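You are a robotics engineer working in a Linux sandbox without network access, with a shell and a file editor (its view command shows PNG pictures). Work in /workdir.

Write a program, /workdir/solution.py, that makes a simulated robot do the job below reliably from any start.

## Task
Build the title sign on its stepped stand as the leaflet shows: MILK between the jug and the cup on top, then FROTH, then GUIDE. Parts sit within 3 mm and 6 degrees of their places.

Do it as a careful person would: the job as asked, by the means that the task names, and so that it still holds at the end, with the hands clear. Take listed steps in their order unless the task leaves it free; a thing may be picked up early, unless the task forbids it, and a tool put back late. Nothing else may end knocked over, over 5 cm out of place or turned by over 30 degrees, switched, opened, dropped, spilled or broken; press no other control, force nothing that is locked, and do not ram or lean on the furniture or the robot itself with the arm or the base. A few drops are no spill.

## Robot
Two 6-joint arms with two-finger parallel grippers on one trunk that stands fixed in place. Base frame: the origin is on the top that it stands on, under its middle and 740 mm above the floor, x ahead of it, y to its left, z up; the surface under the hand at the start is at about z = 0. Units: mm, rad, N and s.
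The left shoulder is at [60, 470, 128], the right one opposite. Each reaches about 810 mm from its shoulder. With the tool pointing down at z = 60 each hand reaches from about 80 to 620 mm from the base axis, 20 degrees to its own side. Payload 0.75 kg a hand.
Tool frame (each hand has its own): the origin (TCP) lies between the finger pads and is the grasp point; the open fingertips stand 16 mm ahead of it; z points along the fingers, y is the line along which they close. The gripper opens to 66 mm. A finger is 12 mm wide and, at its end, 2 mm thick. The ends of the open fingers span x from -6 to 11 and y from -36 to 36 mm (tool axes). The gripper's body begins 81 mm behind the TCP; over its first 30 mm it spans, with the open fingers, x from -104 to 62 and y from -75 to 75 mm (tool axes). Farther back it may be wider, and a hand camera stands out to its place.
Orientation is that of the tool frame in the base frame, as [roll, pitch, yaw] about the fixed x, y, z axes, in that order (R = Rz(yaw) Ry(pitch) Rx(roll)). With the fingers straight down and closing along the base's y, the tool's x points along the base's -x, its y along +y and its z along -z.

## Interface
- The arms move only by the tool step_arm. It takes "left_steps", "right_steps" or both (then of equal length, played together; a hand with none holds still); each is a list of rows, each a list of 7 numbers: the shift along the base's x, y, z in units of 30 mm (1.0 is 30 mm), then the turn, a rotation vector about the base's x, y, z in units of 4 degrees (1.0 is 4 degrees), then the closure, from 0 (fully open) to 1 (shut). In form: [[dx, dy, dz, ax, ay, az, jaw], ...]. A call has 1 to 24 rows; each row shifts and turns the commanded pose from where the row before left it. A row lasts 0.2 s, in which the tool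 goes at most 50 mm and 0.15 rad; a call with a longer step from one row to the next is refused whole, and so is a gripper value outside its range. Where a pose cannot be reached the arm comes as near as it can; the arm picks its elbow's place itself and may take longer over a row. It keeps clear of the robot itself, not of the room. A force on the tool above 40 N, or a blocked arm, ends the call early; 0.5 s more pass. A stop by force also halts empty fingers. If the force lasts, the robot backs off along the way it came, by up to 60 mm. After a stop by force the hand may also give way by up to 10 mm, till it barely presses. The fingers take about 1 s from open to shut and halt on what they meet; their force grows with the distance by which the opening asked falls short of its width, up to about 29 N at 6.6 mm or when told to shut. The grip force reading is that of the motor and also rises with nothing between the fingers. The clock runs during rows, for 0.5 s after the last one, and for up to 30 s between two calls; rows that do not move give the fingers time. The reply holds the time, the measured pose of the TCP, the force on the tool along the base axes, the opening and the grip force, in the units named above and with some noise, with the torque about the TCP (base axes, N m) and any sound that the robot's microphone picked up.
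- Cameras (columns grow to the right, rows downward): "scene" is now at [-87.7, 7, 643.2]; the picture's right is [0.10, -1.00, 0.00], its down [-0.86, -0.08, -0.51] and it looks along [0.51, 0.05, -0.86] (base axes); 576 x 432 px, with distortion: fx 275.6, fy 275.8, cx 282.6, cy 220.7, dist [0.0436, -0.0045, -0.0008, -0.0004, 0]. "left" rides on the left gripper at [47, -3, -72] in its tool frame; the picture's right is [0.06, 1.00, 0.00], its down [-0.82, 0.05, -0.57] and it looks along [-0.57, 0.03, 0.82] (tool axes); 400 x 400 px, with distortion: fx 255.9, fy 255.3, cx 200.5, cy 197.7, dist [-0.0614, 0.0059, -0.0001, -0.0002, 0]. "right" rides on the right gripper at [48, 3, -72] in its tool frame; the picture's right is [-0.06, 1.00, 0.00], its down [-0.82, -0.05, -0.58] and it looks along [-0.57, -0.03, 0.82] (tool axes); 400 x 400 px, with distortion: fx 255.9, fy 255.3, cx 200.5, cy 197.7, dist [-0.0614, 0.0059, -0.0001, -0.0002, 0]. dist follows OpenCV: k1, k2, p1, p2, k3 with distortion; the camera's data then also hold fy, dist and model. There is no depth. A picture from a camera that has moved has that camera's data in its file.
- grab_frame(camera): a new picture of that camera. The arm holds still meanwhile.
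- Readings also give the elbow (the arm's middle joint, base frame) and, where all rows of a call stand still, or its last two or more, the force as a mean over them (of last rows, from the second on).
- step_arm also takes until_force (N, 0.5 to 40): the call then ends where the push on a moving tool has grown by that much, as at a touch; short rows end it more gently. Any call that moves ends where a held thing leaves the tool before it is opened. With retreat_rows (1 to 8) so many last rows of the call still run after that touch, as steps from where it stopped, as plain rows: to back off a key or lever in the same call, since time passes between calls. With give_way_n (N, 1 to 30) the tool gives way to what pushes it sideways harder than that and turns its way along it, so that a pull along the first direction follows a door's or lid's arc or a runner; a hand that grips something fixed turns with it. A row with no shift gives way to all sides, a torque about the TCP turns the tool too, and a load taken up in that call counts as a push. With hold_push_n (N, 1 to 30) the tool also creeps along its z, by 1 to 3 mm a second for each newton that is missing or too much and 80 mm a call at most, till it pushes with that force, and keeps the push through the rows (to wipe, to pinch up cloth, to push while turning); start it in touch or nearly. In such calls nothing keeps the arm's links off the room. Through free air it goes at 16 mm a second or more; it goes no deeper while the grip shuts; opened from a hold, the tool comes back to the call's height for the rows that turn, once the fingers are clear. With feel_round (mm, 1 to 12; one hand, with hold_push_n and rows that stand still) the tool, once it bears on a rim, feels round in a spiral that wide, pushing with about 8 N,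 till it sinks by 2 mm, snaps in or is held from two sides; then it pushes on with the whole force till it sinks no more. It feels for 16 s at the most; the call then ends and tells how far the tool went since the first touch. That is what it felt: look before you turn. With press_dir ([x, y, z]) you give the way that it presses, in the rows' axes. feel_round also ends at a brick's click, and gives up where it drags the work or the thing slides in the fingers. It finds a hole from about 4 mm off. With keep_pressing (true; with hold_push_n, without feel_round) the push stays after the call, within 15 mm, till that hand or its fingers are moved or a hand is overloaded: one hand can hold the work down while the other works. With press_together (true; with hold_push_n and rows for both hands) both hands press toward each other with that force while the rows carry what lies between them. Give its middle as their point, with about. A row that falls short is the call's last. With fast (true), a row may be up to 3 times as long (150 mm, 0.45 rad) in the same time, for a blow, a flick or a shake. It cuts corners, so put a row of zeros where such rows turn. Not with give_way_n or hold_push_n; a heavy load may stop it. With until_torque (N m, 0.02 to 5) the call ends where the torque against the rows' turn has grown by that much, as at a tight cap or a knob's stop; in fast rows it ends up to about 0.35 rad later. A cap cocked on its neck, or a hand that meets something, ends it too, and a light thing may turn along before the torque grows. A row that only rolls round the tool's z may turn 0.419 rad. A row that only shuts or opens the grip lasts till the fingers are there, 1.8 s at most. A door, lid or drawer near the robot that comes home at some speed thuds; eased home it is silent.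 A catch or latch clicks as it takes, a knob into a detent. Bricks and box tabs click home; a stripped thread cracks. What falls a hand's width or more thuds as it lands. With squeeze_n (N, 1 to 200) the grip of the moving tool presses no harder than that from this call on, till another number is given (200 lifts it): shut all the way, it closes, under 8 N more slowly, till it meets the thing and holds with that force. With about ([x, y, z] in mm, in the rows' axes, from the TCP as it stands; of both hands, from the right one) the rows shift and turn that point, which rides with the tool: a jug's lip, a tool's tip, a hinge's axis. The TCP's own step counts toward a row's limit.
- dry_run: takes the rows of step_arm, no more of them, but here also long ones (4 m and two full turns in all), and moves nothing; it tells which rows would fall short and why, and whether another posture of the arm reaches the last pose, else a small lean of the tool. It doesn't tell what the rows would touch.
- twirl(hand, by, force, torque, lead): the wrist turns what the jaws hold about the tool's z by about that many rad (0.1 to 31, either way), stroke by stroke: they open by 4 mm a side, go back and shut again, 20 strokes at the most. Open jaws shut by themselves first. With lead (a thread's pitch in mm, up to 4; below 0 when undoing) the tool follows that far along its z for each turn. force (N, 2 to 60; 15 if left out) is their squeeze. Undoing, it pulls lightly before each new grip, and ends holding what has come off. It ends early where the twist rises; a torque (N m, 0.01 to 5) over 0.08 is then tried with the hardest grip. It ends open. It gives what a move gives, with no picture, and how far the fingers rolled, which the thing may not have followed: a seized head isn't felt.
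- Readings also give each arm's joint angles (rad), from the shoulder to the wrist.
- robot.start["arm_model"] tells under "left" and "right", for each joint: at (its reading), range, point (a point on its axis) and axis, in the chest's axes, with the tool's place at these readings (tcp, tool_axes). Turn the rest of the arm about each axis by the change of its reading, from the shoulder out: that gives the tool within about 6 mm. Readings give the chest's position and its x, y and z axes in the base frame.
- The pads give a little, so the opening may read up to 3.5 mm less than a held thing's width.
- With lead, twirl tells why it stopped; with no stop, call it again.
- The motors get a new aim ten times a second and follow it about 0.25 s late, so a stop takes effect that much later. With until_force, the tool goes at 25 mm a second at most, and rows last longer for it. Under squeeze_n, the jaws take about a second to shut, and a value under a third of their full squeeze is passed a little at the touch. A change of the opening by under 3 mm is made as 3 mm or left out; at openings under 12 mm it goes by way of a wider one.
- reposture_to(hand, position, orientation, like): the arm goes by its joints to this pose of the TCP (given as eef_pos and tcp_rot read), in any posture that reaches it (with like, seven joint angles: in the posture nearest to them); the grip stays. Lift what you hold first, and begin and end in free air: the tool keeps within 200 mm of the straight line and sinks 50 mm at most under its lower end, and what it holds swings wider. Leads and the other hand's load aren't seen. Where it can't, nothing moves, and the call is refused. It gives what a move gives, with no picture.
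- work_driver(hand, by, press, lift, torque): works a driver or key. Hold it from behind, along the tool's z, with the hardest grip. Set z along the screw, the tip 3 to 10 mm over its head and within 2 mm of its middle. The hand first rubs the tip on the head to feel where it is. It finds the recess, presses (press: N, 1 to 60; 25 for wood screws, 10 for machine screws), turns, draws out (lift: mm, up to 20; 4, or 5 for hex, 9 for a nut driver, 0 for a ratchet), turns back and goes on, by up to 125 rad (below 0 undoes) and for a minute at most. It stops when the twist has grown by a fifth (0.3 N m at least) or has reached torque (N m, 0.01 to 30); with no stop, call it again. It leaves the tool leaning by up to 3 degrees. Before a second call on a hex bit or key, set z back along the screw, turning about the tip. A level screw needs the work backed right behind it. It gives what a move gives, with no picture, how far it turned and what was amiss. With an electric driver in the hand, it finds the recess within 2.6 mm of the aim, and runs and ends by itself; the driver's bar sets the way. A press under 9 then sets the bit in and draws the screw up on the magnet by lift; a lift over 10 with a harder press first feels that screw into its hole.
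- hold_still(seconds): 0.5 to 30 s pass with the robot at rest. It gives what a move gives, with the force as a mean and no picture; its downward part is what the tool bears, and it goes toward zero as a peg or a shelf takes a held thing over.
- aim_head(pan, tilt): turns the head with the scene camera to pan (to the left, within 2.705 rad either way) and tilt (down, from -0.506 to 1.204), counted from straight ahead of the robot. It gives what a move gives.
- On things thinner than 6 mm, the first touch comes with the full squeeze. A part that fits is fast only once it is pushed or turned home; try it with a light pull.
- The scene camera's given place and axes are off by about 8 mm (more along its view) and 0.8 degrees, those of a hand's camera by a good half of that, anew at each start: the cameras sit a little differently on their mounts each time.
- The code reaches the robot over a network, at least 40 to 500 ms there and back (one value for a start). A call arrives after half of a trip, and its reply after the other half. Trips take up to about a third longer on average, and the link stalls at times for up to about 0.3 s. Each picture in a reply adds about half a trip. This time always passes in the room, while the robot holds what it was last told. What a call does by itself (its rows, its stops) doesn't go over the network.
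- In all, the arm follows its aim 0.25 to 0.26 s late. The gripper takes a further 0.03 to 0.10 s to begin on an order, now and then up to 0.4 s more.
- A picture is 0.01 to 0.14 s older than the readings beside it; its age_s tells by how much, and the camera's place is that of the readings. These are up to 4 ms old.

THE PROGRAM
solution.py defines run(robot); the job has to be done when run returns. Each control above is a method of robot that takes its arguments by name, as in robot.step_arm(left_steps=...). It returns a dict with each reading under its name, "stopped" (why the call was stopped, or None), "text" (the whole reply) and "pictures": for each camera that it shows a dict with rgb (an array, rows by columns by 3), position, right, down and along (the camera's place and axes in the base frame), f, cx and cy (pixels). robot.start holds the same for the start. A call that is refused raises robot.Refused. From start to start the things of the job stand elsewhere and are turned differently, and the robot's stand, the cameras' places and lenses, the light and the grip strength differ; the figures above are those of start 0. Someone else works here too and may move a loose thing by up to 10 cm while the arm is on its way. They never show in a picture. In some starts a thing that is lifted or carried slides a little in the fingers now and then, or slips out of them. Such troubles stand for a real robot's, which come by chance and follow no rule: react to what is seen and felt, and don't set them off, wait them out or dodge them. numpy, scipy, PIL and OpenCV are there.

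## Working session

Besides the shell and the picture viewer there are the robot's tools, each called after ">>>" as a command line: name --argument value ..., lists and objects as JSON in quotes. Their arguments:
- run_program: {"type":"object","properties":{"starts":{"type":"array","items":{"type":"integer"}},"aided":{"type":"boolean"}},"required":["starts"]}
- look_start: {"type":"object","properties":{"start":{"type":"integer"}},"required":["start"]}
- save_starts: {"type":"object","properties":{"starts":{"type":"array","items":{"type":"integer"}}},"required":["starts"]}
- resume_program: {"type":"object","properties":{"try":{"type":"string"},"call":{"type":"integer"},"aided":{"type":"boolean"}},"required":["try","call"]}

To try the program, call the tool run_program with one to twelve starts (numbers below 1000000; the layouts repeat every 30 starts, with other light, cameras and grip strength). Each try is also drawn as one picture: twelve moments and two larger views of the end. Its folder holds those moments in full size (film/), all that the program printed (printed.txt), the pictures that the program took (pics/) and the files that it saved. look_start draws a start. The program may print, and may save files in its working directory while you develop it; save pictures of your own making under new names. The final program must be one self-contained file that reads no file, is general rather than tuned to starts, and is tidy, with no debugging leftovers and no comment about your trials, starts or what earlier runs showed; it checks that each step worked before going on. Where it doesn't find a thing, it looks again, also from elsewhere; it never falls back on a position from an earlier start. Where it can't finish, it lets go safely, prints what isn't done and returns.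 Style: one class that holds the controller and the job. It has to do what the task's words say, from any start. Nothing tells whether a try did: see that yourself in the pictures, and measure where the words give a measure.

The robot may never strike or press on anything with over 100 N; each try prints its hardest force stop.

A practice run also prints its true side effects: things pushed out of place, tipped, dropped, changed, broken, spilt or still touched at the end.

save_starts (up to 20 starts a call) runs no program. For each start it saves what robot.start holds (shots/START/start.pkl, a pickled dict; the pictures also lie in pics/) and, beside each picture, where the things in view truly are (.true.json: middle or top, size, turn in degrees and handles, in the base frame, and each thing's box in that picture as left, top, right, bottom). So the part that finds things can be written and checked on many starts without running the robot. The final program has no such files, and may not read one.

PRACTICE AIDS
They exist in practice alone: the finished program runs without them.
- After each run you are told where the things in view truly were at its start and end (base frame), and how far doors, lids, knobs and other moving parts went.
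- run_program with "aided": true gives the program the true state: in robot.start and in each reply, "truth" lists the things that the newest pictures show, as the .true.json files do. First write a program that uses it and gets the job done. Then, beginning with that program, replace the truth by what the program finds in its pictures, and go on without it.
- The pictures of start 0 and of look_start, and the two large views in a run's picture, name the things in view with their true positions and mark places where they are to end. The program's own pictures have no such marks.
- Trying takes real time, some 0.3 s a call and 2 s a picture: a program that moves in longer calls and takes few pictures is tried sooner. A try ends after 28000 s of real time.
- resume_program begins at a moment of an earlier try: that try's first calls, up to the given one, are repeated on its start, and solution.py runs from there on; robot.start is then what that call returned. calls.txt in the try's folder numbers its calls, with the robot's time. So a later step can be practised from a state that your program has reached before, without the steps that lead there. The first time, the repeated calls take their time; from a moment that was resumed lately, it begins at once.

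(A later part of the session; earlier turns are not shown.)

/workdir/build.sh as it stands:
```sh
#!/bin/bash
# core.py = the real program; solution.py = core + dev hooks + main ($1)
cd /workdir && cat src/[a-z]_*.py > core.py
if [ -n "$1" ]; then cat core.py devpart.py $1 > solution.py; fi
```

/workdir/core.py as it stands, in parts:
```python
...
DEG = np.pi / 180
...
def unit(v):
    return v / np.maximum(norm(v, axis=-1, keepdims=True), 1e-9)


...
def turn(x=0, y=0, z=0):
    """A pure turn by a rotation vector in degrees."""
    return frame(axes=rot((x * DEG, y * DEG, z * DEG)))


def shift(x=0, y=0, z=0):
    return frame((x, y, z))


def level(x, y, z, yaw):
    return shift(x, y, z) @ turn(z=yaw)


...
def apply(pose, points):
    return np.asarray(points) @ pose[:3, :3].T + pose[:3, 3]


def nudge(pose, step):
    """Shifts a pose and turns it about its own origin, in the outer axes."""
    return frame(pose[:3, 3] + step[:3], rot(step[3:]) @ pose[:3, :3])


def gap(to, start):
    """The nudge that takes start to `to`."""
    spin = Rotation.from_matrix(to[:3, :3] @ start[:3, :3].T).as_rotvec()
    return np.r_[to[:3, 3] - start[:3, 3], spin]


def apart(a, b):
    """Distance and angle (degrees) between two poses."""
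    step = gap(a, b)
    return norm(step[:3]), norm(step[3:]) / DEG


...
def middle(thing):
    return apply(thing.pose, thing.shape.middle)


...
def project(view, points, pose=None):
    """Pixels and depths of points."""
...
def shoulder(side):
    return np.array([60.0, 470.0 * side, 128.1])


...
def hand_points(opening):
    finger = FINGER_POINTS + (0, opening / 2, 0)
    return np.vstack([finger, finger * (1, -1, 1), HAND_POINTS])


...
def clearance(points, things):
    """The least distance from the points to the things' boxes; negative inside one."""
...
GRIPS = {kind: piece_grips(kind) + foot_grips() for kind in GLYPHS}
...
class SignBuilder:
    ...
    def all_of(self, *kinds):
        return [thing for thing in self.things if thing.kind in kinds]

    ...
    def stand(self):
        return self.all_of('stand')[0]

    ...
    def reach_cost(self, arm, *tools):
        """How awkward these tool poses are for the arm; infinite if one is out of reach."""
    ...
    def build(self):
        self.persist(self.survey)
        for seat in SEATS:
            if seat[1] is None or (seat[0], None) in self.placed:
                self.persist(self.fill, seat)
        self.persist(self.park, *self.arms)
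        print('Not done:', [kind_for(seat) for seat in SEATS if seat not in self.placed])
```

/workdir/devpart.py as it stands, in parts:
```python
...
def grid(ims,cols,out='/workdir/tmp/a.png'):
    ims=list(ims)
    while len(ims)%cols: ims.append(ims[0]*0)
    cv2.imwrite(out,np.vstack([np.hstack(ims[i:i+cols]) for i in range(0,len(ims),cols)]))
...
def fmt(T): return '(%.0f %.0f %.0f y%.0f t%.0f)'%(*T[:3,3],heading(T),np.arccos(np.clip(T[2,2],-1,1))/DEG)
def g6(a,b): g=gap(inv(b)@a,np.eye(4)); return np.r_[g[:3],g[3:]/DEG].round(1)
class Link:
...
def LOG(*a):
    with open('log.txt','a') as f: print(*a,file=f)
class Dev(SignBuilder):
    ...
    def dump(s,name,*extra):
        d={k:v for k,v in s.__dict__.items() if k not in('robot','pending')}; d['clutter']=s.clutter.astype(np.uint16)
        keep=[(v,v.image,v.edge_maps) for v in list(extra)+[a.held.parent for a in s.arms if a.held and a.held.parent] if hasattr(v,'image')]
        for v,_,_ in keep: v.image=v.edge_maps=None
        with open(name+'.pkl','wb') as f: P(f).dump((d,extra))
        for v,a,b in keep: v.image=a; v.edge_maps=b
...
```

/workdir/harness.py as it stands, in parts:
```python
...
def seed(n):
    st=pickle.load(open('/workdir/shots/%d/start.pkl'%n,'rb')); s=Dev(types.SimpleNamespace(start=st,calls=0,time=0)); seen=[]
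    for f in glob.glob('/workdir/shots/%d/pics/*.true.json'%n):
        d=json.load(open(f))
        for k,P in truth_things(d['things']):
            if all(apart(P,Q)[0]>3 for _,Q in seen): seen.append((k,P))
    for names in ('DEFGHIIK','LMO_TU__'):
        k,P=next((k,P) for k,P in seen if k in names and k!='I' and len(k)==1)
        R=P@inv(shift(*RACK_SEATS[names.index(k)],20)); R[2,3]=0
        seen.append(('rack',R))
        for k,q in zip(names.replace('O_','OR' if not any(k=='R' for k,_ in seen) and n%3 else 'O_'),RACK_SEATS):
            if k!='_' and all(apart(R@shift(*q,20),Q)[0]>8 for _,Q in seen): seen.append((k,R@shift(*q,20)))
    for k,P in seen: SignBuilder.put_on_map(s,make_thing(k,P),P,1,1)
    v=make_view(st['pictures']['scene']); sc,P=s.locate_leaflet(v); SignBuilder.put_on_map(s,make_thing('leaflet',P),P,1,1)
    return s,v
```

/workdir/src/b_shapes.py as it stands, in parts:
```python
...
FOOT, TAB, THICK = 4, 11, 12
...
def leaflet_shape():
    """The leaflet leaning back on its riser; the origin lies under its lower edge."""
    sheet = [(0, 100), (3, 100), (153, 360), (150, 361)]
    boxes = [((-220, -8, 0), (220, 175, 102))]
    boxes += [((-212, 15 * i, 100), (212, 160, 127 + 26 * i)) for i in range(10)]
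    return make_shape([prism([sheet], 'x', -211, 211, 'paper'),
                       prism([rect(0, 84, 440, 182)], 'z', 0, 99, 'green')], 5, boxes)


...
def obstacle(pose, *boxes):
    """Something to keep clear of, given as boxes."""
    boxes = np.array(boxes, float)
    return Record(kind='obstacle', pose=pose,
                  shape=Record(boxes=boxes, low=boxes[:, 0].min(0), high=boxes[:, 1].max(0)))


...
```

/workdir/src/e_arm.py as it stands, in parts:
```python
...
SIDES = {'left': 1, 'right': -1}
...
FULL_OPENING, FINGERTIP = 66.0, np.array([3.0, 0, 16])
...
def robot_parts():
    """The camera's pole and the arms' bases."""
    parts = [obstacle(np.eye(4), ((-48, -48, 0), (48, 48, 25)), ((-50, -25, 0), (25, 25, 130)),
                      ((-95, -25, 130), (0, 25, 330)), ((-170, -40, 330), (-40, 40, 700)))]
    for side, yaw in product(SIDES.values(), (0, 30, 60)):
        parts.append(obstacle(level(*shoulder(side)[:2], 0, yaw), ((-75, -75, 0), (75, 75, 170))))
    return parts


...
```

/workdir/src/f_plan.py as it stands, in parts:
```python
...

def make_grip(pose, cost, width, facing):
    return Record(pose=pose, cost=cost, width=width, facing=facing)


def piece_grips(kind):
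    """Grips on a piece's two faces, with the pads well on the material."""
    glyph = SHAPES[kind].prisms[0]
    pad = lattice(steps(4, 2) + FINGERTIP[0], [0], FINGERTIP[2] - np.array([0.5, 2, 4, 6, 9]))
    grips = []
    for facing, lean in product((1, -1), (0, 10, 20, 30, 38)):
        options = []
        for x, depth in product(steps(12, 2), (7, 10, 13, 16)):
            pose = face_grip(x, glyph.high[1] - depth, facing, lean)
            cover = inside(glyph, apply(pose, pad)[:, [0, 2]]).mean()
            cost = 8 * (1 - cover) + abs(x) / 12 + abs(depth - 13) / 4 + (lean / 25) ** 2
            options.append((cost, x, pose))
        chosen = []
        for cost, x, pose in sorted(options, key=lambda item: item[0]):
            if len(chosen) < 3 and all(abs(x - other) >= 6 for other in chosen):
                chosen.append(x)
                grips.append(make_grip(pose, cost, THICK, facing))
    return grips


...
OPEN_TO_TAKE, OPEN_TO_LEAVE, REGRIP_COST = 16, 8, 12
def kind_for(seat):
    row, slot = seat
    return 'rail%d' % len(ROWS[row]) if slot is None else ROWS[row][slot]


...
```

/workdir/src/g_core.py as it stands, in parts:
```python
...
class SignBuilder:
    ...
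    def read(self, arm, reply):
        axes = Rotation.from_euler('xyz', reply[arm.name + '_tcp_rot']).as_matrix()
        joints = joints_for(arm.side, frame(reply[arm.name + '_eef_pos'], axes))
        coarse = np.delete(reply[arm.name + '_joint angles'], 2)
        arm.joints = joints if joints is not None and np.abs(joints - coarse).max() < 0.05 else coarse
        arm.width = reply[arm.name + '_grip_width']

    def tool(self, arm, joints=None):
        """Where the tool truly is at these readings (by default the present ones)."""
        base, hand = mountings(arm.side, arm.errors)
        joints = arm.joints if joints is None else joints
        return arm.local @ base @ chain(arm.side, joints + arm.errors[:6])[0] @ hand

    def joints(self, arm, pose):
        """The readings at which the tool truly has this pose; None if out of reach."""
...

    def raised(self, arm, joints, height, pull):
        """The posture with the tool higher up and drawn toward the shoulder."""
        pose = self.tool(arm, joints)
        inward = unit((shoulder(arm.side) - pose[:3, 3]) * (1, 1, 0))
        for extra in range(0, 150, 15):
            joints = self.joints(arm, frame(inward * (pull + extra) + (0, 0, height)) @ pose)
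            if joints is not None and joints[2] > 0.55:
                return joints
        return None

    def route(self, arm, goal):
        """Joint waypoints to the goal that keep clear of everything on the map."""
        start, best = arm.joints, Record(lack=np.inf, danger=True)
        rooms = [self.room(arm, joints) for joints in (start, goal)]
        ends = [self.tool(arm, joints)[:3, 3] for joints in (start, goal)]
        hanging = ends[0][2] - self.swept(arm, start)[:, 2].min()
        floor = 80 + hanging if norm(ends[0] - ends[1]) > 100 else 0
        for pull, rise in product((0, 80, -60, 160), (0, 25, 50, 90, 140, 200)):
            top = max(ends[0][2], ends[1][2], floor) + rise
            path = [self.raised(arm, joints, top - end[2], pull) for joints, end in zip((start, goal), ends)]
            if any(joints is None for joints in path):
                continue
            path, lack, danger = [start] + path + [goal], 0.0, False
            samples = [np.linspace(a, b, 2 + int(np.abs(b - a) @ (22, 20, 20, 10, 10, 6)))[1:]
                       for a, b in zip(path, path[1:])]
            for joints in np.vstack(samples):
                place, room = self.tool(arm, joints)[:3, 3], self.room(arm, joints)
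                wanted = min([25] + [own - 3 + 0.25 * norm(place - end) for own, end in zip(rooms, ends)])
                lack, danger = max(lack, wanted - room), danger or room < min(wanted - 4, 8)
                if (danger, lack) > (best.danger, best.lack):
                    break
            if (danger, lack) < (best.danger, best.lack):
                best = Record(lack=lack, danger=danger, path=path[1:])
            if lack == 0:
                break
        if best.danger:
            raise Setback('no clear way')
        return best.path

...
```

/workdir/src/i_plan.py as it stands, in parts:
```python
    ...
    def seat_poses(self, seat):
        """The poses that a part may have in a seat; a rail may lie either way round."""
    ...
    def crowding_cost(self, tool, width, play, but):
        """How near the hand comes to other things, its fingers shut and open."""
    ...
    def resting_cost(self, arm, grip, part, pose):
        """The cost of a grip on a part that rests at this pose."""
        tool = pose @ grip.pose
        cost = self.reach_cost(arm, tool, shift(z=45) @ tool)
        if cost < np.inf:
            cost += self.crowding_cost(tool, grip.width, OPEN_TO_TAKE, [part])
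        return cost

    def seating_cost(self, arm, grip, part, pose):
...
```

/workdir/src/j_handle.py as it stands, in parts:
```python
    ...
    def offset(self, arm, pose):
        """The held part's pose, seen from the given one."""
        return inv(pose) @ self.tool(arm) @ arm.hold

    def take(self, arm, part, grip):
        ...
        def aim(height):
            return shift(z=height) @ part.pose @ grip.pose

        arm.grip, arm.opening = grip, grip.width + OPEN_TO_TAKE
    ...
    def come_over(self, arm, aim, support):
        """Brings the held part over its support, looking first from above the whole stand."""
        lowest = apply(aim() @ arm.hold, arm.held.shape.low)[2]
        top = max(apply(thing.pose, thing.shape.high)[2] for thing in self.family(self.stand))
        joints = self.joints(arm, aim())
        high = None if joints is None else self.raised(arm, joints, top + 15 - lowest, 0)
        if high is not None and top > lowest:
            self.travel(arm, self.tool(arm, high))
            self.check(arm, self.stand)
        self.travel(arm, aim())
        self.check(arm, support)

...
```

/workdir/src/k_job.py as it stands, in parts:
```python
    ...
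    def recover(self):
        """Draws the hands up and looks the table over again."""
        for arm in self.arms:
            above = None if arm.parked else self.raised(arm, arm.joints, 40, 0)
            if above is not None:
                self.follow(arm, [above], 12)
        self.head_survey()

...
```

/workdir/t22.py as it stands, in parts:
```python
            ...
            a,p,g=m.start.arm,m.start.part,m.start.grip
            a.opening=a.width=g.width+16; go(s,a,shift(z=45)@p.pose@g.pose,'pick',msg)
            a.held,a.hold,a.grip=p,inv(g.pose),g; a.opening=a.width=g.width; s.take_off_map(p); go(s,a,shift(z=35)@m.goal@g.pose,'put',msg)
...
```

```bash
cd /workdir && python3 - <<'EOF'
p='/workdir/src/g_core.py'; s=open(p).read()
a=s.index("    def raised("); b=s.index("    def route(")
s=s[:a]+'''    def raised(self, arm, joints, height, pull=0):
        """The posture with the tool higher up and drawn in, leaning toward the shoulder if it must."""
        pose = self.tool(arm, joints)
        inward = unit((shoulder(arm.side) - pose[:3, 3]) * (1, 1, 0))
        for lean in range(0, 44, 2):
            step = np.r_[inward * (pull + 6 * max(0, lean - 24)) + (0, 0, height),
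                         np.cross((0, 0, 1), inward) * lean * DEG]
            found = self.joints(arm, nudge(pose, step))
            if found is not None and found[2] > min(0.6, joints[2]):
                return found
        return None

'''+s[b:]
open(p,'w').write(s)
EOF
sed -i 's/top + 15 - lowest, 0)/top + 15 - lowest)/' src/j_handle.py; sed -i 's/arm.joints, 40, 0)/arm.joints, 40)/' src/k_job.py; ./build.sh
(python3 t22.py $(seq 0 14) > tmp/p1.txt 2>&1 &  python3 t22.py $(seq 15 29) > tmp/p2.txt 2>&1; wait); cat tmp/p1.txt tmp/p2.txt | cut -c1-250
```

```text
0 20s relays 3 K>l16 jug>r13 cup? H>l17
1 16s relays 4 I>l15 cup? H>l17 I=l9 D>l16 E>l15
2 19s relays 3 K>l17 jug>r13 cup? H>l17
3 17s relays 2 jug>r13 cup? H>l17
4 21s relays 5 I>l15 K>l15 jug>r36 cup? H>l17 D=l10 E>l15
5 20s relays 5 I>l15 K>l15 H>l17 D>l16 E>l15
6 22s relays 5 M>r15 K>l17 jug>r13 cup? R>r16 H>l17
7 22s relays 6 I>l15 K>l15 cup? H>l17 D>l16 G>l24 E>l17
8 18s relays 5 I>l15 K>l15 cup? H>l17 I=l9 D>l16 E>l15
9 15s relays 2 K>l15 cup? H>l17 G!!!
10 15s relays 0 cup?
11 15s relays 1 cup? H>l17
12 20s relays 5 I>l15 K>l15 jug>r31 cup? H>l17 D=l13 E>l15
13 20s relays 5 I>l16 K>l15 [noway put] cup? H>l17 D>l16 E>l16
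14 15s relays 0 cup?
15 19s relays 2 K>l16 cup? H>l17
16 19s relays 4 I>l15 K>l15 cup? H>l17 D=l10 E>l15
17 17s relays 1 cup? H>l17
18 21s relays 4 I>l15 K>l15 cup? H>l17 D=l10 E>l15
19 17s relays 4 I>l16 cup? H>l17 D>l16 E>l15
20 19s relays 1 rail5=r9 cup? H>l17 D=l11
21 18s relays 3 jug>r14 cup? R? H>l17 E>l15
22 22s relays 2 cup? H>l17 D=l9 E>l15
23 23s relays 4 L!!! jug>r16 cup? R>r32 H>l17 D=l10 E>l15
24 19s relays 1 jug=r9 cup? R>r32
25 21s relays 3 K>l17 cup? H>l17 D=l10 E>l15
26 15s relays 2 K>l16 jug? cup? H>l17
27 19s relays 2 K>l16 [noway pick] [noway put] cup? H>l17
28 20s relays 4 M>r15 K>l17 jug>r13 cup? R=r9 H>l17
29 17s relays 2 K>l15 jug>r15 cup? H=l10
```

```bash
cd /workdir && cat > t24.py <<'EOF'
from harness import *
os.chdir('/workdir/tmp')
ims=[]
for n,k in ((9,'G'),(23,'L'),(7,'G'),(4,'jug'),(12,'jug')):
    s,v=seed(n); p=s.all_of(k)[0]; L=s.all_of('leaflet')[0]
    print(n,k,fmt(p.pose),'leaflet',fmt(L.pose),'in leaflet',apply(inv(L.pose),p.pose[:3,3]),'stand',apply(inv(s.stand.pose),p.pose[:3,3]))
    rows=[]
    for a in s.arms:
        for g in GRIPS[k]:
            T=p.pose@g.pose; r=s.reach_cost(a,T,shift(z=45)@T)
            if r<np.inf:
                pts=apply(T,hand_points(g.width+16)); c=sorted((round(float(clearance(pts,[t])),1),t.kind) for t in s.things+s.obstacles if t is not p)[:2]
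                rows.append((-c[0][0],a.name,g.facing,round(np.arccos(-g.pose[2,2])/DEG),round(r,1),c))
    for r in sorted(rows)[:1]+sorted(rows)[3:4]+sorted(rows)[6:7]: print('   ',r[1:])
    c=project(v,middle(p))[0].astype(int); x0=np.clip(c[0]-80,0,400); y0=np.clip(c[1]-100,0,270)
    ims.append(cv2.resize(v.rgb[y0:y0+160,x0:x0+160,::-1],None,fx=2.4,fy=2.4,interpolation=cv2.INTER_CUBIC))
grid(ims,5)
EOF
python3 t24.py
```

```text
9 G (495 169 20 y-109 t0) leaflet (546 -43 5 y-88 t0) in leaflet [-213.33  -43.73   14.3 ] stand [-225.57   88.08   19.5 ]
    ('left', -1, 38, 0.0, [(-1.5, 'leaflet'), (15.0, 'F')])
    ('left', 1, 20, np.float64(0.7), [(-2.4, 'leaflet'), (8.1, 'stand')])
    ('left', 1, 10, np.float64(0.2), [(-4.7, 'leaflet'), (22.0, 'stand')])
23 L (499 -280 20 y-98 t0) leaflet (537 -103 -2 y-90 t0) in leaflet [177.37 -36.79  21.73] stand [210.89  81.26  20.  ]
    ('right', 1, 30, 0.0, [(-2.8, 'leaflet'), (12.3, 'M')])
    ('right', 1, 38, 0.0, [(-4.5, 'leaflet'), (15.2, 'M')])
    ('right', 1, 20, 0.0, [(-6.4, 'leaflet'), (14.9, 'M')])
7 G (479 115 20 y-126 t0) leaflet (528 -82 0 y-88 t0) in leaflet [-198.83  -41.83   19.36] stand [-207.    82.    19.5]
    ('left', 1, 10, np.float64(0.8), [(2.6, 'leaflet'), (9.8, 'stand')])
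    ('left', 1, 20, np.float64(1.1), [(-0.8, 'stand'), (6.4, 'leaflet')])
    ('left', 1, 20, np.float64(1.0), [(-3.7, 'stand'), (3.5, 'leaflet')])
4 jug (182 -384 12 y25 t0) leaflet (566 -84 2 y-91 t0) in leaflet [ 309.16 -376.12    9.05] stand [ 311.   -189.77   11.5 ]
    ('right', 0, 41, np.float64(8.0), [(3.0, 'obstacle'), (3.1, 'rail5')])
    ('right', 0, 45, np.float64(8.0), [(-5.7, 'rail5'), (3.5, 'obstacle')])
    ('right', 0, 45, np.float64(8.7), [(-15.0, 'obstacle'), (-8.3, 'obstacle')])
12 jug (500 -294 12 y-36 t0) leaflet (531 -69 -8 y-90 t0) in leaflet [224.63 -30.42  19.67] stand [208.88  63.55  11.5 ]
    ('right', -1, 20, 0.0, [(-0.5, 'stand'), (-0.2, 'leaflet')])
    ('right', 0, 41, 0.0, [(-2.8, 'R'), (15.6, 'leaflet')])
    ('right', 0, 49, 0.0, [(-5.6, 'R'), (2.1, 'rack')])
```

View /workdir/tmp/a.png

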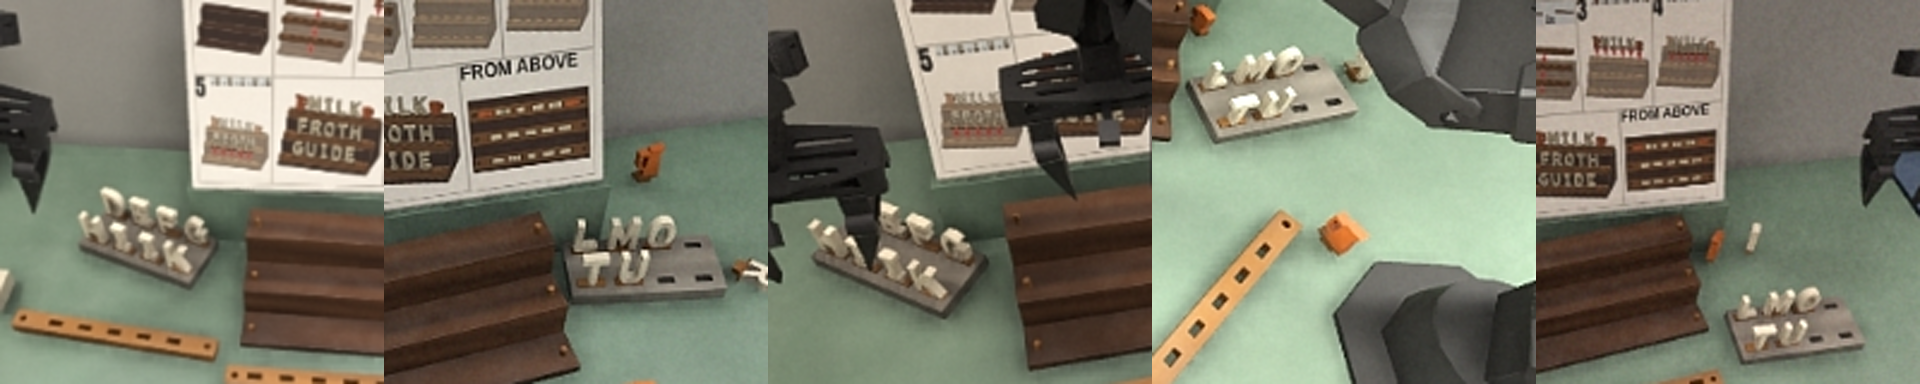

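```bash
cd /workdir && python3 - <<'EOF'
def sub(p,a,b,n=1):
    s=open(p).read(); assert a in s,(p,a); open(p,'w').write(s.replace(a,b) if n==0 else s.replace(a,b,n))
sub('src/b_shapes.py',"""    boxes += [((-212, 15 * i, 100), (212, 160, 127 + 26 * i)) for i in range(10)]
""","""    backs = (0, 4, 8, 13, 18, 24, 32, 42, 55, 70, 90, 115, 150)
    boxes += [((-212, a, 100), (212, 160, 100 + 1.74 * b)) for a, b in zip(backs, backs[1:])]
""")
sub('src/e_arm.py',"""    for side, yaw in product(SIDES.values(), (0, 30, 60)):
        parts.append(obstacle(level(*shoulder(side)[:2], 0, yaw), ((-75, -75, 0), (75, 75, 170))))
""","""    for side in SIDES.values():
        parts.append(obstacle(shift(*shoulder(side)[:2]), *[
            ((-x, -y, 0), (x, y, 170)) for x, y in ((78, 25), (68, 48), (48, 68), (25, 78))]))
""")
sub('src/f_plan.py',"""def make_grip(pose, cost, width, facing):
    return Record(pose=pose, cost=cost, width=width, facing=facing)
""","""def make_grip(pose, cost, width, facing, roll=0):
    \"\"\"With a roll the hand comes in aslant, and the part tips to meet the pads as they shut.\"\"\"
    entry = shift(z=24) @ turn(x=roll) @ shift(z=-24) @ pose
    return Record(pose=pose, entry=entry, cost=cost + abs(roll) / 2, width=width, facing=facing)
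""")
sub('src/f_plan.py',"product((1, -1), (0, 10, 20, 30, 38))","product((1, -1), (-20, -10, 0, 10, 20, 30, 38))")
sub('src/f_plan.py',"+ (lean / 25) ** 2\n","+ (lean / 25) ** 2 - min(lean, 0) / 5\n")
sub('src/f_plan.py',"""                chosen.append(x)
                grips.append(make_grip(pose, cost, THICK, facing))
""","""                grips += [make_grip(pose, cost, THICK, facing, roll) for roll in ((0,) if chosen else (0, 7, -7))]
                chosen.append(x)
""")
sub('src/i_plan.py',"""        tool = pose @ grip.pose
        cost = self.reach_cost(arm, tool, shift(z=45) @ tool)
        if cost < np.inf:
            cost += self.crowding_cost(tool, grip.width, OPEN_TO_TAKE, [part])
        return cost
""","""        tool = pose @ (grip.entry if pose is part.pose else grip.pose)
        cost = self.reach_cost(arm, tool, shift(z=45) @ tool)
        if cost < np.inf:
            cost += self.crowding_cost(tool, grip.width, OPEN_TO_TAKE, [part])
        if cost < 30 and norm((tool[:3, 3] - shoulder(arm.side))[:2]) < 200:
            rows = self.rows(arm, [self.joints(arm, tool)])
            cost += 40 * ('fall short' in self.robot.dry_run(**{arm.name + '_steps': rows})['text'])
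        return cost
""")
sub('src/j_handle.py',"return shift(z=height) @ part.pose @ grip.pose\n","return shift(z=height) @ part.pose @ grip.entry\n")
sub('harness.py',"calls=0,time=0)); seen","calls=0,time=0,dry_run=lambda **k:{'text':''})); seen")
sub('t22.py',"@p.pose@g.pose,'pick'","@p.pose@g.entry,'pick'")
EOF
cat >> devpart.py <<'EOF'
    def o6(s,arm,pose): g=gap(s.offset(arm,pose),np.eye(4)); return np.r_[g[:3],g[3:]/DEG].round(1)
    goal=None
    def plan(s,seat):
        t0=time.process_time(); s.dump('plan%03d'%s.n); m=super().plan(seat); g=m.start.grip
        LOG('PLAN c%d t%.0f'%(s.robot.calls,s.robot.time),seat,kind_for(seat),m.start.arm.name,'final' if m.final else 'spot '+fmt(m.goal),'cost %.1f f%d lean %.0f at'%(m.cost,g.facing,np.arccos(-g.entry[2,2])/DEG),apply(g.pose,FINGERTIP).round(),'cpu %.1f'%(time.process_time()-t0)); s.seat=seat; return m
    def settle(s,arm,pose,*a,**k):
        c=s.robot.calls; m=super().settle(arm,pose,*a,**k); LOG('     settle',m.round(1),s.robot.calls-c); return m
    def glide(s,arm,poses,pace=12.,free=True):
        super().glide(arm,poses,pace,free)
        if not free and arm.held:
            G=min(s.seat_poses(s.seat),key=lambda p:apart(p,s.tool(arm)@arm.hold)[1]) if s.goal is None else s.goal
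            a=gap(inv(G)@poses[-1]@arm.hold,np.eye(4)); LOG('     press%d'%len(poses),a[:3].round(1),'->',s.o6(arm,G))
    def set_jaws(s,arm,o):
        super().set_jaws(arm,o)
        if o==0: LOG('     shut',arm.width)
    def set_down(s,arm,pose):
        s.goal=pose
        try: super().set_down(arm,pose)
        finally: s.goal=None
    def misfit(s,v,seat):
        r=super().misfit(v,seat); G=min(s.seat_poses(seat),key=lambda p:apart(p,r[1])[1]); LOG('     misfit',kind_for(seat),'%.2f'%r[0],g6(r[1],G),r[2]); return r
def print(*a,_p=print,**k):
    if 'file' not in k: LOG('PRINT',*a)
    _p(*a,**k)
EOF
cat > main_full.py <<'EOF'
def run(robot):
    s=Dev(Link(robot))
    try: s.build()
    except Exception: print(traceback.format_exc()[-900:])
    s.dump('end'); print('t',s.robot.time,'calls',s.robot.calls,'views',s.n,'cpu %.0f'%time.process_time())
EOF
./build.sh main_full.py; python3 t22.py 4 9 12 23 7 27| cut -c1-200
```

```text
4 18s relays 4 I>l15 K>l15 jug=r17 cup? H>l17 D=l10 E>l15
9 14s relays 2 K>l15 cup? H>l17
12 18s relays 4 I>l15 K=r10 jug>r25 cup? H>l17 D=l13 E>l15
23 21s relays 4 L=r13 jug>r16 cup? R>r32 H>l17 D=l10 E>l15
7 17s relays 4 I>l15 K>l15 cup? H>l17 D=l15 E>l17
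27 17s relays 2 K>l16 [noway pick] [noway put] cup? H>l17
```

>>> run_program --starts '[0,1,11]' --aided true

```text
start 0: the program ran to its end; ended at 1356 s after 717 calls; force stops 0; side effects: none; picture: runs/016_start0/film.png
truly, at the start (base frame, mm): stepped sign stand middle [400.0, 3.0, 59.0], turned -94.0 degrees; five-slot rail middle [175.0, 196.0, 8.0], turned -92.0 degrees; letter g middle [406.0, 210.0, 37.0], turned -99.0 degrees; letter u middle [431.0, -273.0, 38.0], turned -54.0 degrees; letter i middle [358.0, 264.0, 38.0], turned -99.0 degrees; letter d middle [428.0, 346.0, 38.0], turned -99.0 degrees; letter e middle [421.0, 301.0, 38.0], turned -99.0 degrees; five-slot rail middle [174.0, -181.0, 8.0], turned 73.0 degrees; letter f middle [413.0, 255.0, 38.0], turned -99.0 degrees; letter r middle [531.0, -314.0, 38.0], turned -54.0 degrees; letter o middle [504.0, -277.0, 37.0], turned -54.0 degrees; letter t middle [404.0, -235.0, 38.0], turned -54.0 degrees; letter h middle [373.0, 355.0, 38.0], turned -99.0 degrees; six-slot rail middle [267.0, 27.0, 8.0], turned -91.0 degrees; wooden jug picture middle [268.0, -293.0, 29.0], turned -178.0 degrees; letter m middle [477.0, -240.0, 38.0], turned -54.0 degrees
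truly, at the end (base frame, mm): stepped sign stand middle [401.0, 2.0, 59.0], turned -93.0 degrees; five-slot rail middle [344.0, 5.0, 22.0], turned 87.0 degrees; letter g middle [145.0, -1.0, 28.0], turned -89.0 degrees; letter u middle [346.0, 46.0, 48.0], turned -94.0 degrees; letter i middle [351.0, 265.0, 38.0], turned -96.0 degrees; letter d middle [341.0, -36.0, 48.0], turned -93.0 degrees; letter e middle [339.0, -77.0, 48.0], turned -93.0 degrees; five-slot rail middle [396.0, 2.0, 68.0], turned 87.0 degrees; letter f middle [406.0, 258.0, 38.0], turned -96.0 degrees; letter r middle [529.0, -314.0, 38.0], turned -53.0 degrees; letter o middle [502.0, -277.0, 37.0], turned -54.0 degrees; letter t middle [403.0, -236.0, 38.0], turned -54.0 degrees; letter h middle [391.0, -80.0, 94.0], turned -93.0 degrees; six-slot rail middle [214.0, 1.0, 8.0], turned -90.0 degrees; wooden jug picture middle [268.0, -293.0, 29.0], turned -178.0 degrees; letter m middle [475.0, -240.0, 38.0], turned -54.0 degrees
Setback: the stand is not where it was
Setback: the stand is not where it was
Setback: the stand is not where it was
Setback: the rail6 is not where it was
Setback: the stand is not where it was
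Setback: the stand is not where it was
Setback: the stand is not where it was
Setback: the stand is not where it was
Setback: the stand is not where it was
Setback: the rail5 is not where it was
Setback: the rail5 is not where it was
Setback: the rail5 is not where it was
Setback: the rail5 is not where it was
Setback: the rail5 is not where it was
Setback: the rail5 is not where it was
Setback: the rail5 is not where it was
Setback: the rail5 is not where it was
Setback: the rail5 is not where it was
Setback: the rail5 is not where it was
Setback: the rail5 is not where it was
Setback: the rail5 is not where it was
Setback: the rail5 is not where it was
Setback: the rail5 is not where it was
Setback: the rail5 is not where it was
Setback: the rail5 is not where it was
Setback: the rail5 is not where it was
Setback: the rail5 is not where it was
Setback: the rail5 is not where it was
Setback: the rail5 is not where it was
Setback: the rail5 is not where it was
Setback: the rail5 is not where it was
Setback: the rail5 is not where it was
Setback: the rail5 is not where it was
Setback: the G does not sit right
Setback: the rail5 is not where it was
Setback: the rail5 is not where it was
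Setback: the rail5 is not where it was
Setback: the rail5 is not where it was
Setback: the rail5 is not where it was
Not done: ['rail6', 'I', 'L', 'M', 'K', 'jug', 'cup', 'O', 'R', 'T', 'F', 'G']
t 1356.1 calls 717 views 267 cpu 205

start 1: the program ran to its end; ended at 1712 s after 826 calls; force stops 0; side effects: none; picture: runs/016_start1/film.png
truly, at the start (base frame, mm): stepped sign stand middle [427.0, -98.0, 59.0], turned -92.0 degrees; five-slot rail middle [215.0, 70.0, 8.0], turned -90.0 degrees; letter g middle [384.0, 149.0, 37.0], turned -94.0 degrees; letter u middle [392.0, -345.0, 38.0], turned -86.0 degrees; letter i middle [331.0, 199.0, 38.0], turned -94.0 degrees; letter d middle [394.0, 287.0, 38.0], turned -94.0 degrees; letter e middle [390.0, 241.0, 38.0], turned -94.0 degrees; five-slot rail middle [117.0, -104.0, 8.0], turned -101.0 degrees; letter f middle [387.0, 195.0, 38.0], turned -94.0 degrees; letter r middle [412.0, -508.0, 29.0], turned -136.0 degrees; letter o middle [451.0, -387.0, 37.0], turned -86.0 degrees; letter t middle [389.0, -299.0, 38.0], turned -86.0 degrees; letter h middle [338.0, 291.0, 38.0], turned -94.0 degrees; six-slot rail middle [296.0, -124.0, 8.0], turned -93.0 degrees; wooden jug picture middle [244.0, -264.0, 29.0], turned 104.0 degrees; letter m middle [448.0, -341.0, 38.0], turned -86.0 degrees
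truly, at the end (base frame, mm): stepped sign stand middle [427.0, -98.0, 59.0], turned -92.0 degrees; five-slot rail middle [422.0, -97.0, 68.0], turned -92.0 degrees; letter g middle [372.0, -14.0, 47.0], turned -91.0 degrees; letter u middle [371.0, -56.0, 48.0], turned -92.0 degrees; letter i middle [328.0, 198.0, 38.0], turned -92.0 degrees; letter d middle [368.0, -137.0, 48.0], turned -92.0 degrees; letter e middle [367.0, -179.0, 48.0], turned -92.0 degrees; five-slot rail middle [369.0, -97.0, 22.0], turned -92.0 degrees; letter f middle [213.0, -76.0, 29.0], turned 0.0 degrees; letter r middle [424.0, -56.0, 94.0], turned -93.0 degrees; letter o middle [422.0, -97.0, 93.0], turned -92.0 degrees; letter t middle [213.0, -3.0, 29.0], turned 0.0 degrees; letter h middle [369.0, -97.0, 48.0], turned -92.0 degrees; six-slot rail middle [474.0, -99.0, 114.0], turned -92.0 degrees; wooden jug picture middle [477.0, 4.0, 140.0], turned -92.0 degrees; letter m middle [476.0, -37.0, 140.0], turned -92.0 degrees
Setback: no way to bring the cup to its place
Setback: no way to bring the cup to its place
Setback: no way to bring the cup to its place
Setback: no way to bring the cup to its place
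Setback: no way to bring the cup to its place
Setback: no way to bring the cup to its place
Setback: the rail5 is not where it was
Setback: the rail5 is not where it was
Setback: the rail5 is not where it was
Setback: the rail5 is not where it was
Setback: the rail5 is not where it was
Setback: the rail5 is not where it was
Setback: the rail5 is not where it was
Setback: the rail5 is not where it was
Setback: the rail5 is not where it was
Setback: the rail5 is not where it was
Setback: the rail5 is not where it was
Setback: the rail5 is not where it was
Setback: the rail5 is not where it was
Setback: the rail5 is not where it was
Setback: the rail5 is not where it was
Setback: the rail5 is not where it was
Setback: the rail5 is not where it was
Setback: the rail5 is not where it was
Not done: ['cup', 'T', 'F', 'H']
t 1711.2 calls 826 views 264 cpu 158

start 11: the program ran to its end; ended at 1929 s after 1259 calls; force stops 1, the hardest at 40 N; side effects: lm jug was pushed out of place; picture: runs/016_start11/film.png
truly, at the start (base frame, mm): stepped sign stand middle [362.0, -30.0, 59.0], turned -84.0 degrees; five-slot rail middle [105.0, 40.0, 8.0], turned -89.0 degrees; letter g middle [430.0, 197.0, 37.0], turned -117.0 degrees; letter u middle [304.0, -281.0, 38.0], turned -99.0 degrees; letter i middle [401.0, 264.0, 38.0], turned -117.0 degrees; letter d middle [492.0, 321.0, 38.0], turned -117.0 degrees; letter e middle [471.0, 280.0, 38.0], turned -117.0 degrees; five-slot rail middle [94.0, -334.0, 8.0], turned 9.0 degrees; letter f middle [451.0, 239.0, 38.0], turned -117.0 degrees; letter r middle [415.0, -342.0, 29.0], turned 107.0 degrees; letter o middle [353.0, -335.0, 37.0], turned -99.0 degrees; letter t middle [312.0,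 -236.0, 38.0], turned -99.0 degrees; letter h middle [442.0, 346.0, 38.0], turned -117.0 degrees; six-slot rail middle [219.0, 63.0, 8.0], turned -99.0 degrees; wooden jug picture middle [186.0, -134.0, 29.0], turned -179.0 degrees; letter m middle [360.0, -290.0, 38.0], turned -99.0 degrees
truly, at the end (base frame, mm): stepped sign stand middle [363.0, -31.0, 59.0], turned -84.0 degrees; five-slot rail middle [306.0, -37.0, 22.0], turned -84.0 degrees; letter g middle [297.0, 44.0, 47.0], turned -84.0 degrees; letter u middle [301.0, 3.0, 48.0], turned -85.0 degrees; letter i middle [395.0, 266.0, 38.0], turned -115.0 degrees; letter d middle [310.0, -79.0, 48.0], turned -84.0 degrees; letter e middle [314.0, -119.0, 48.0], turned -84.0 degrees; five-slot rail middle [358.0, -31.0, 68.0], turned -84.0 degrees; letter f middle [181.0, 70.0, 29.0], turned 150.0 degrees; letter r middle [218.0, -1.0, 29.0], turned 61.0 degrees; letter o middle [377.0, -99.0, 92.0], turned 93.0 degrees; letter t middle [146.0, 1.0, 29.0], turned -120.0 degrees; letter h middle [306.0, -37.0, 48.0], turned -84.0 degrees; six-slot rail middle [409.0, -26.0, 114.0], turned -84.0 degrees; wooden jug picture middle [400.0, 76.0, 140.0], turned -85.0 degrees; letter m middle [404.0, 35.0, 140.0], turned -85.0 degrees
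Setback: the rail5 is not where it was
Setback: the stand is not where it was
Setback: the stand is not where it was
Setback: the arm was stopped: stopped in row 2 (right hand): the force on the tool passed its limit at 40 N (the readings are from after the stop); the commanded pose is now the measured one
Setback: no clear way
Setback: no clear way
Setback: no clear way
Setback: no clear way
Setback: no clear way
Setback: the stand is not where it was
Setback: the stand is not where it was
Setback: the part slipped out of the fingers
While searching: no place to look from
While searching: no place to look from
While searching: no place to look from
While searching: no place to look from
While searching: no place to look from
While searching: no place to look from
While searching: no place to look from
Setback: the O cannot be found
While searching: no place to look from
While searching: no place to look from
While searching: no place to look from
While searching: no place to look from
While searching: no place to look from
While searching: no place to look from
Setback: the O cannot be found
While searching: no place to look from
While searching: no place to look from
While searching: no place to look from
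While searching: no place to look from
While searching: no place to look from
While searching: no place to look from
Setback: the O cannot be found
Setback: the R does not sit right
Setback: the rail5 is not where it was
Setback: the rail5 is not where it was
Setback: the stand is not where it was
Setback: the rail5 is not where it was
Setback: the rail5 is not where it was
Setback: the rail5 is not where it was
Setback: the rail5 is not where it was
Setback: the rail5 is not where it was
Setback: the rail5 is not where it was
Setback: the rail5 is not where it was
Setback: the rail5 is not where it was
Setback: the stand is not where it was
Setback: the stand is not where it was
Setback: the stand is not where it was
Setback: the stand is not where it was
Setback: the stand is not where it was
Setback: the stand is not where it was
Setback: the rail5 is not where it was
Setback: the rail5 is not where it was
Setback: the rail5 is not where it was
Setback: the rail5 is not where it was
Setback: the rail5 is not where it was
Setback: the rail5 is not where it was
Not done: ['cup', 'O', 'R', 'T', 'F', 'H']
t 1929.4 calls 1259 views 394 cpu 281
```

```bash
cd /workdir && grep -n "" runs/016_start0/log.txt | awk '/PLAN/{f=1} f' | head -120 | cut -c1-170
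```

```text
48:PLAN c42 t93 (2, None) rail5 left final cost 0.0 f-1 lean 0 at [0. 0. 7.] cpu 0.2
49:  view 18 l take c44 t99 sc 0.84 [ 0.3 -1.3 -1.3  0.2  0.1 -0.1] low:
50:     confirm rail5 0.80 -> 0.80
51:     settle [-0.8  1.6 -0.4] 1
52:  view 19 l take c46 t101 sc 0.83 [ 0.3 -0.   0.2  0.  -0.   0. ] low:
53:     confirm rail5 0.80 -> 0.80
54:     settle [-0.7 -0.1 -0.7] 2
55:     settle [ 0.7 -0.2 -0.2] 2
56:     shut 27.2
57:  view 20 l take c53 t110 sc 0.85 [ 0.   0.2  0.  -0.  -0.  -0.1] low:
58:     held 0.86 [-0.2 -0.1  0.7  0.  -0.5  0.1]
59:  view 21 l check c56 t118 sc 0.80 [ 1.3 -0.4 -0.3 -0.  -0.2 -0.2] low: F 0.50/48
60:     held 0.84 [ 0.1  0.1 -0.4  0.  -0.2 -0. ]
61:     confirm stand 0.79 -> 0.79
62:  view 22 l check c58 t120 sc 0.70 [-0.2 -0.7  0.1 -0.1 -0.1 -0.1] low: F 0.42/37
63:     held 0.84 [ 0.2  0.  -0.3 -0.2 -0.1  0. ]
64:     confirm stand 0.54 -> 0.55
65:  view 23 l check c60 t122 sc 0.73 [-0.1 -0.6  1.1 -0.1 -0.1  0. ] low:
66:     held 0.82 [ 0.1 -0.  -0.1 -0.1 -0.  -0. ]
67:     confirm stand 0.54 -> 0.55
68:     settle [-0.4 -0.4 -0.1] 2
69:     press1 [-0.  0.  5.] -> [-0.2 -1.6 10.8 -4.5  0.1 -0. ]
70:     press9 [-1.5  0.   3.8] -> [-0.1 -0.7  4.5 -4.3 -0.3  0.2]
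71:     press9 [-3.  -0.  -2.5] -> [-0.2 -1.1 -0.4 -4.2 -0.5 -0. ]
72:     press1 [-0.  0. -3.] -> [-0.2 -0.3 -0.2 -2.6 -0.2 -0.2]
73:  view 24 l seat_rail c69 t143 sc 0.80 [ 0.3 -0.2  0.1 -0.1 -0.   0. ] low:
74:     held 0.82 [ 0.2 -0.   0.1  0.1 -0.1  0.3]
75:  view 25 l release c73 t148 sc 0.70 [ 0.1 -0.2 -0.  -0.   0.   0. ] low: stand 0.49/236 E 0.44/32
76:     misfit rail5 0.83 [-0.5  0.1 -0.3  0.3 -0.1  0.4] False
77:PLAN c73 t148 (1, None) rail5 right final cost 0.7 f1 lean 10 at [20.  0.  7.] cpu 0.1
78:  view 26 r take c76 t158 sc 0.79 [-0.3 -0.4 -0.6  0.   0.1  0. ] low:
79:     confirm rail5 0.82 -> 0.82
80:     settle [ 0.8 -0.7 -2.4] 1
81:  view 27 r take c78 t160 sc 0.80 [-0.1 -0.3  0.2  0.   0.1  0. ] low:
82:     confirm rail5 0.81 -> 0.81
83:     settle [ 0.8 -0.6  1.2] 0
84:     settle [-0.5  0.   0.3] 1
85:     shut 27.1
86:  view 28 r take c82 t166 sc 0.76 [-0.   0.6 -0.   0.   0.1 -0. ] low:
87:     held 0.82 [-0.   0.1  0.4  0.   0.4 -0.1]
88:  view 29 r check c84 t170 sc 0.76 [ 0.5 -0.1  1.  -0.  -0.1  0. ] low: stand 0.43/121
89:     held 0.81 [ 0.1  0.1 -0.1  0.2  0.1 -0. ]
90:     confirm stand 0.41 -> 0.44
91:PRINT Setback: the stand is not where it was
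92:  view 30 h head_survey c88 t179 sc 0.74 [-0.1  0.3 -0.1  0.  -0.   0. ] low:
93:  view 31 h head_survey c90 t182 sc 0.76 [-0.2 -0.3  0.3 -0.   0.   0. ] low:
94:  view 32 h head_survey c92 t185 sc 0.76 [ 0.2 -0.1  0.8  0.  -0.   0. ] low:
95:PLAN c92 t185 (1, None) rail5 right final cost 0.1 f1 lean 10 at [20.  0.  7.] cpu 0.0
96:  view 33 r check c94 t192 sc 0.72 [-0.2 -0.1  0.3 -0.   0.  -0.1] low: stand 0.41/177
97:     held 0.79 [ 0.1 -0.1  0.1 -0.2 -0.1 -0. ]
98:     confirm stand 0.40 -> 0.42
99:PRINT Setback: the stand is not where it was
100:  view 34 h head_survey c98 t201 sc 0.74 [-0.2  0.4 -0.3  0.   0.   0. ] low:
101:  view 35 h head_survey c100 t204 sc 0.77 [-0.1 -0.4  0.3 -0.   0.  -0. ] low:
102:  view 36 h head_survey c102 t208 sc 0.76 [ 0.3 -0.3  0.7  0.  -0.   0. ] low:
103:PLAN c102 t208 (1, None) rail5 right final cost 0.1 f1 lean 10 at [20.  0.  7.] cpu 0.0
104:  view 37 r check c104 t214 sc 0.77 [-0.3 -0.   0.3  0.   0.   0. ] low: stand 0.49/115
105:     held 0.81 [-0.1  0.1 -0.1  0.1  0.  -0. ]
106:     confirm stand 0.47 -> 0.48
107:PRINT Setback: the stand is not where it was
108:  view 38 h head_survey c108 t223 sc 0.75 [-0.2  0.5 -0.5  0.   0.   0. ] low:
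109:  view 39 h head_survey c110 t226 sc 0.77 [-0.1 -0.5  0.2 -0.   0.  -0. ] low:
110:  view 40 h head_survey c112 t230 sc 0.77 [ 0.3 -0.3  0.6  0.  -0.   0. ] low:
111:PLAN c112 t230 (1, None) rail5 right final cost 0.1 f1 lean 10 at [20.  0.  7.] cpu 0.0
112:  view 41 r check c114 t236 sc 0.78 [-0.3 -0.1  0.5  0.   0.  -0. ] low:
113:     held 0.82 [ 0. -0. -0. -0. -0. -0.]
114:     confirm stand 0.51 -> 0.52
115:  view 42 r check c116 t239 sc 0.74 [ 0.   0.2  0.4  0.  -0.  -0. ] low:
116:     held 0.75 [-0.  0.  0.  0. -0. -0.]
117:     confirm stand 0.58 -> 0.65
118:  view 43 r check c118 t241 sc 0.71 [-0.2 -0.   0.2 -0.1  0.  -0. ] low:
119:     held 0.80 [-0.3 -0.1 -0.3 -0.4  0.1 -0. ]
120:     confirm stand 0.52 -> 0.52
121:     settle [0.4 0.3 0.2] 1
122:     press1 [0. 0. 5.] -> [-0.5  0.3  7.9  4.5  0.3  0. ]
123:     press9 [ 1.5 -0.   0.9] -> [0.3 0.1 2.7 4.3 0.3 0.2]
124:     press9 [ 3.   0.  -4.3] -> [0.2 0.6 1.7 4.7 1.  0.1]
125:     press1 [-0.  0. -3.] -> [0.2 0.2 0.4 2.6 0.3 0.2]
126:  view 44 r seat_rail c126 t264 sc 0.68 [-0.2  0.4  0.3  0.1  0.   0.1] low: stand 0.47/149
127:     held 0.82 [-0.1 -0.1  0.  -0.2 -0.1  0.1]
128:  view 45 r release c130 t269 sc 0.76 [-0.2  0.3 -0.3 -0.   0.  -0.1] low:
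129:     misfit rail5 0.89 [-0.3 -0.4 -0.  -0.1  0.1  0.3] False
130:PLAN c130 t269 (0, None) rail6 right final cost 2.0 f1 lean 20 at [20.  0.  7.] cpu 0.2
131:  view 46 r take c132 t272 sc 0.75 [-0.  -0.1 -0.   0.   0.  -0. ] low: stand 0.47/68
132:     confirm rail6 0.88 -> 0.88
133:     settle [ 0.  -0.3  0.6] 1
134:  view 47 r take c134 t275 sc 0.43 [ 0.3 -0.   0.1  0.1 -0.   0.1] low: rail6 0.03/281
135:     confirm rail6 0.03 -> 0.03
136:PRINT Setback: the rail6 is not where it was
137:  view 48 h head_survey c138 t284 sc 0.73 [-0.2  0.6 -0.4  0.   0.   0. ] low:
138:     + rail6 (227 93 0 y-92 t0)
139:  view 49 h head_survey c140 t288 sc 0.77 [-0.2 -0.5  0.2 -0.   0.  -0. ] low:
140:  view 50 h head_survey c142 t291 sc 0.77 [ 0.3 -0.4  0.7  0.  -0.   0. ] low:
141:PLAN c142 t291 (0, None) rail6 left final cost 3.1 f-1 lean 20 at [-20.   0.   7.] cpu 0.2
142:  view 51 l take c144 t297 sc 0.78 [-0.1 -0.1 -0.   0.   0.  -0. ] low:
143:     confirm rail6 0.83 -> 0.83
144:     settle [-1.3 -0.5  1.3] 1
145:  view 52 l take c146 t299 sc 0.76 [-0.3 -0.3  0.2  0.1  0.1 -0. ] low:
146:     confirm rail6 0.79 -> 0.79
147:     settle [ 0.6  0.2 -1. ] 1
148:     settle [ 0.8 -0.3  0.4] 1
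149:     shut 27.2
150:  view 53 l take c151 t305 sc 0.69 [-0.  -0.  -0.  -0.  -0.1 -0. ] low:
151:     held 0.83 [-0.6 -0.   0.3 -0.2 -0.5  0.2]
152:  view 54 l check c153 t309 sc 0.81 [ 0.6  0.7  0.1 -0.  -0.1  0. ] low: stand 0.20/37
153:     held 0.81 [ 0.1 -0.  -0.  -0.  -0.  -0. ]
154:     confirm stand 0.17 -> 0.18
155:PRINT Setback: the stand is not where it was
156:  view 55 h head_survey c157 t318 sc 0.73 [-0.1  0.5 -0.3  0.   0.  -0. ] low:
157:  view 56 h head_survey c159 t322 sc 0.75 [-0.1 -0.3  0.2 -0.   0.  -0. ] low:
158:  view 57 h head_survey c161 t325 sc 0.75 [ 0.3 -0.2  0.6  0.  -0.   0. ] low:
159:PLAN c161 t325 (0, None) rail6 left final cost 1.7 f-1 lean 20 at [-20.   0.   7.] cpu 0.0
160:  view 58 l check c163 t331 sc 0.77 [ 0.2 -0.2  0.5  0.  -0.1 -0. ] low: stand 0.42/44
161:     held 0.83 [-0.  -0.1 -0.  -0.3  0.  -0. ]
162:     confirm stand 0.38 -> 0.39
163:PRINT Setback: the stand is not where it was
164:  view 59 h head_survey c167 t340 sc 0.73 [-0.2  0.4 -0.3  0.   0.  -0. ] low:
165:  view 60 h head_survey c169 t344 sc 0.76 [-0.  -0.6  0.1 -0.   0.  -0. ] low:
166:  view 61 h head_survey c171 t347 sc 0.75 [ 0.3 -0.2  0.5  0.  -0.   0. ] low:
167:PLAN c171 t347 (0, None) rail6 left final cost 1.7 f-1 lean 20 at [-20.   0.   7.] cpu 0.0
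```

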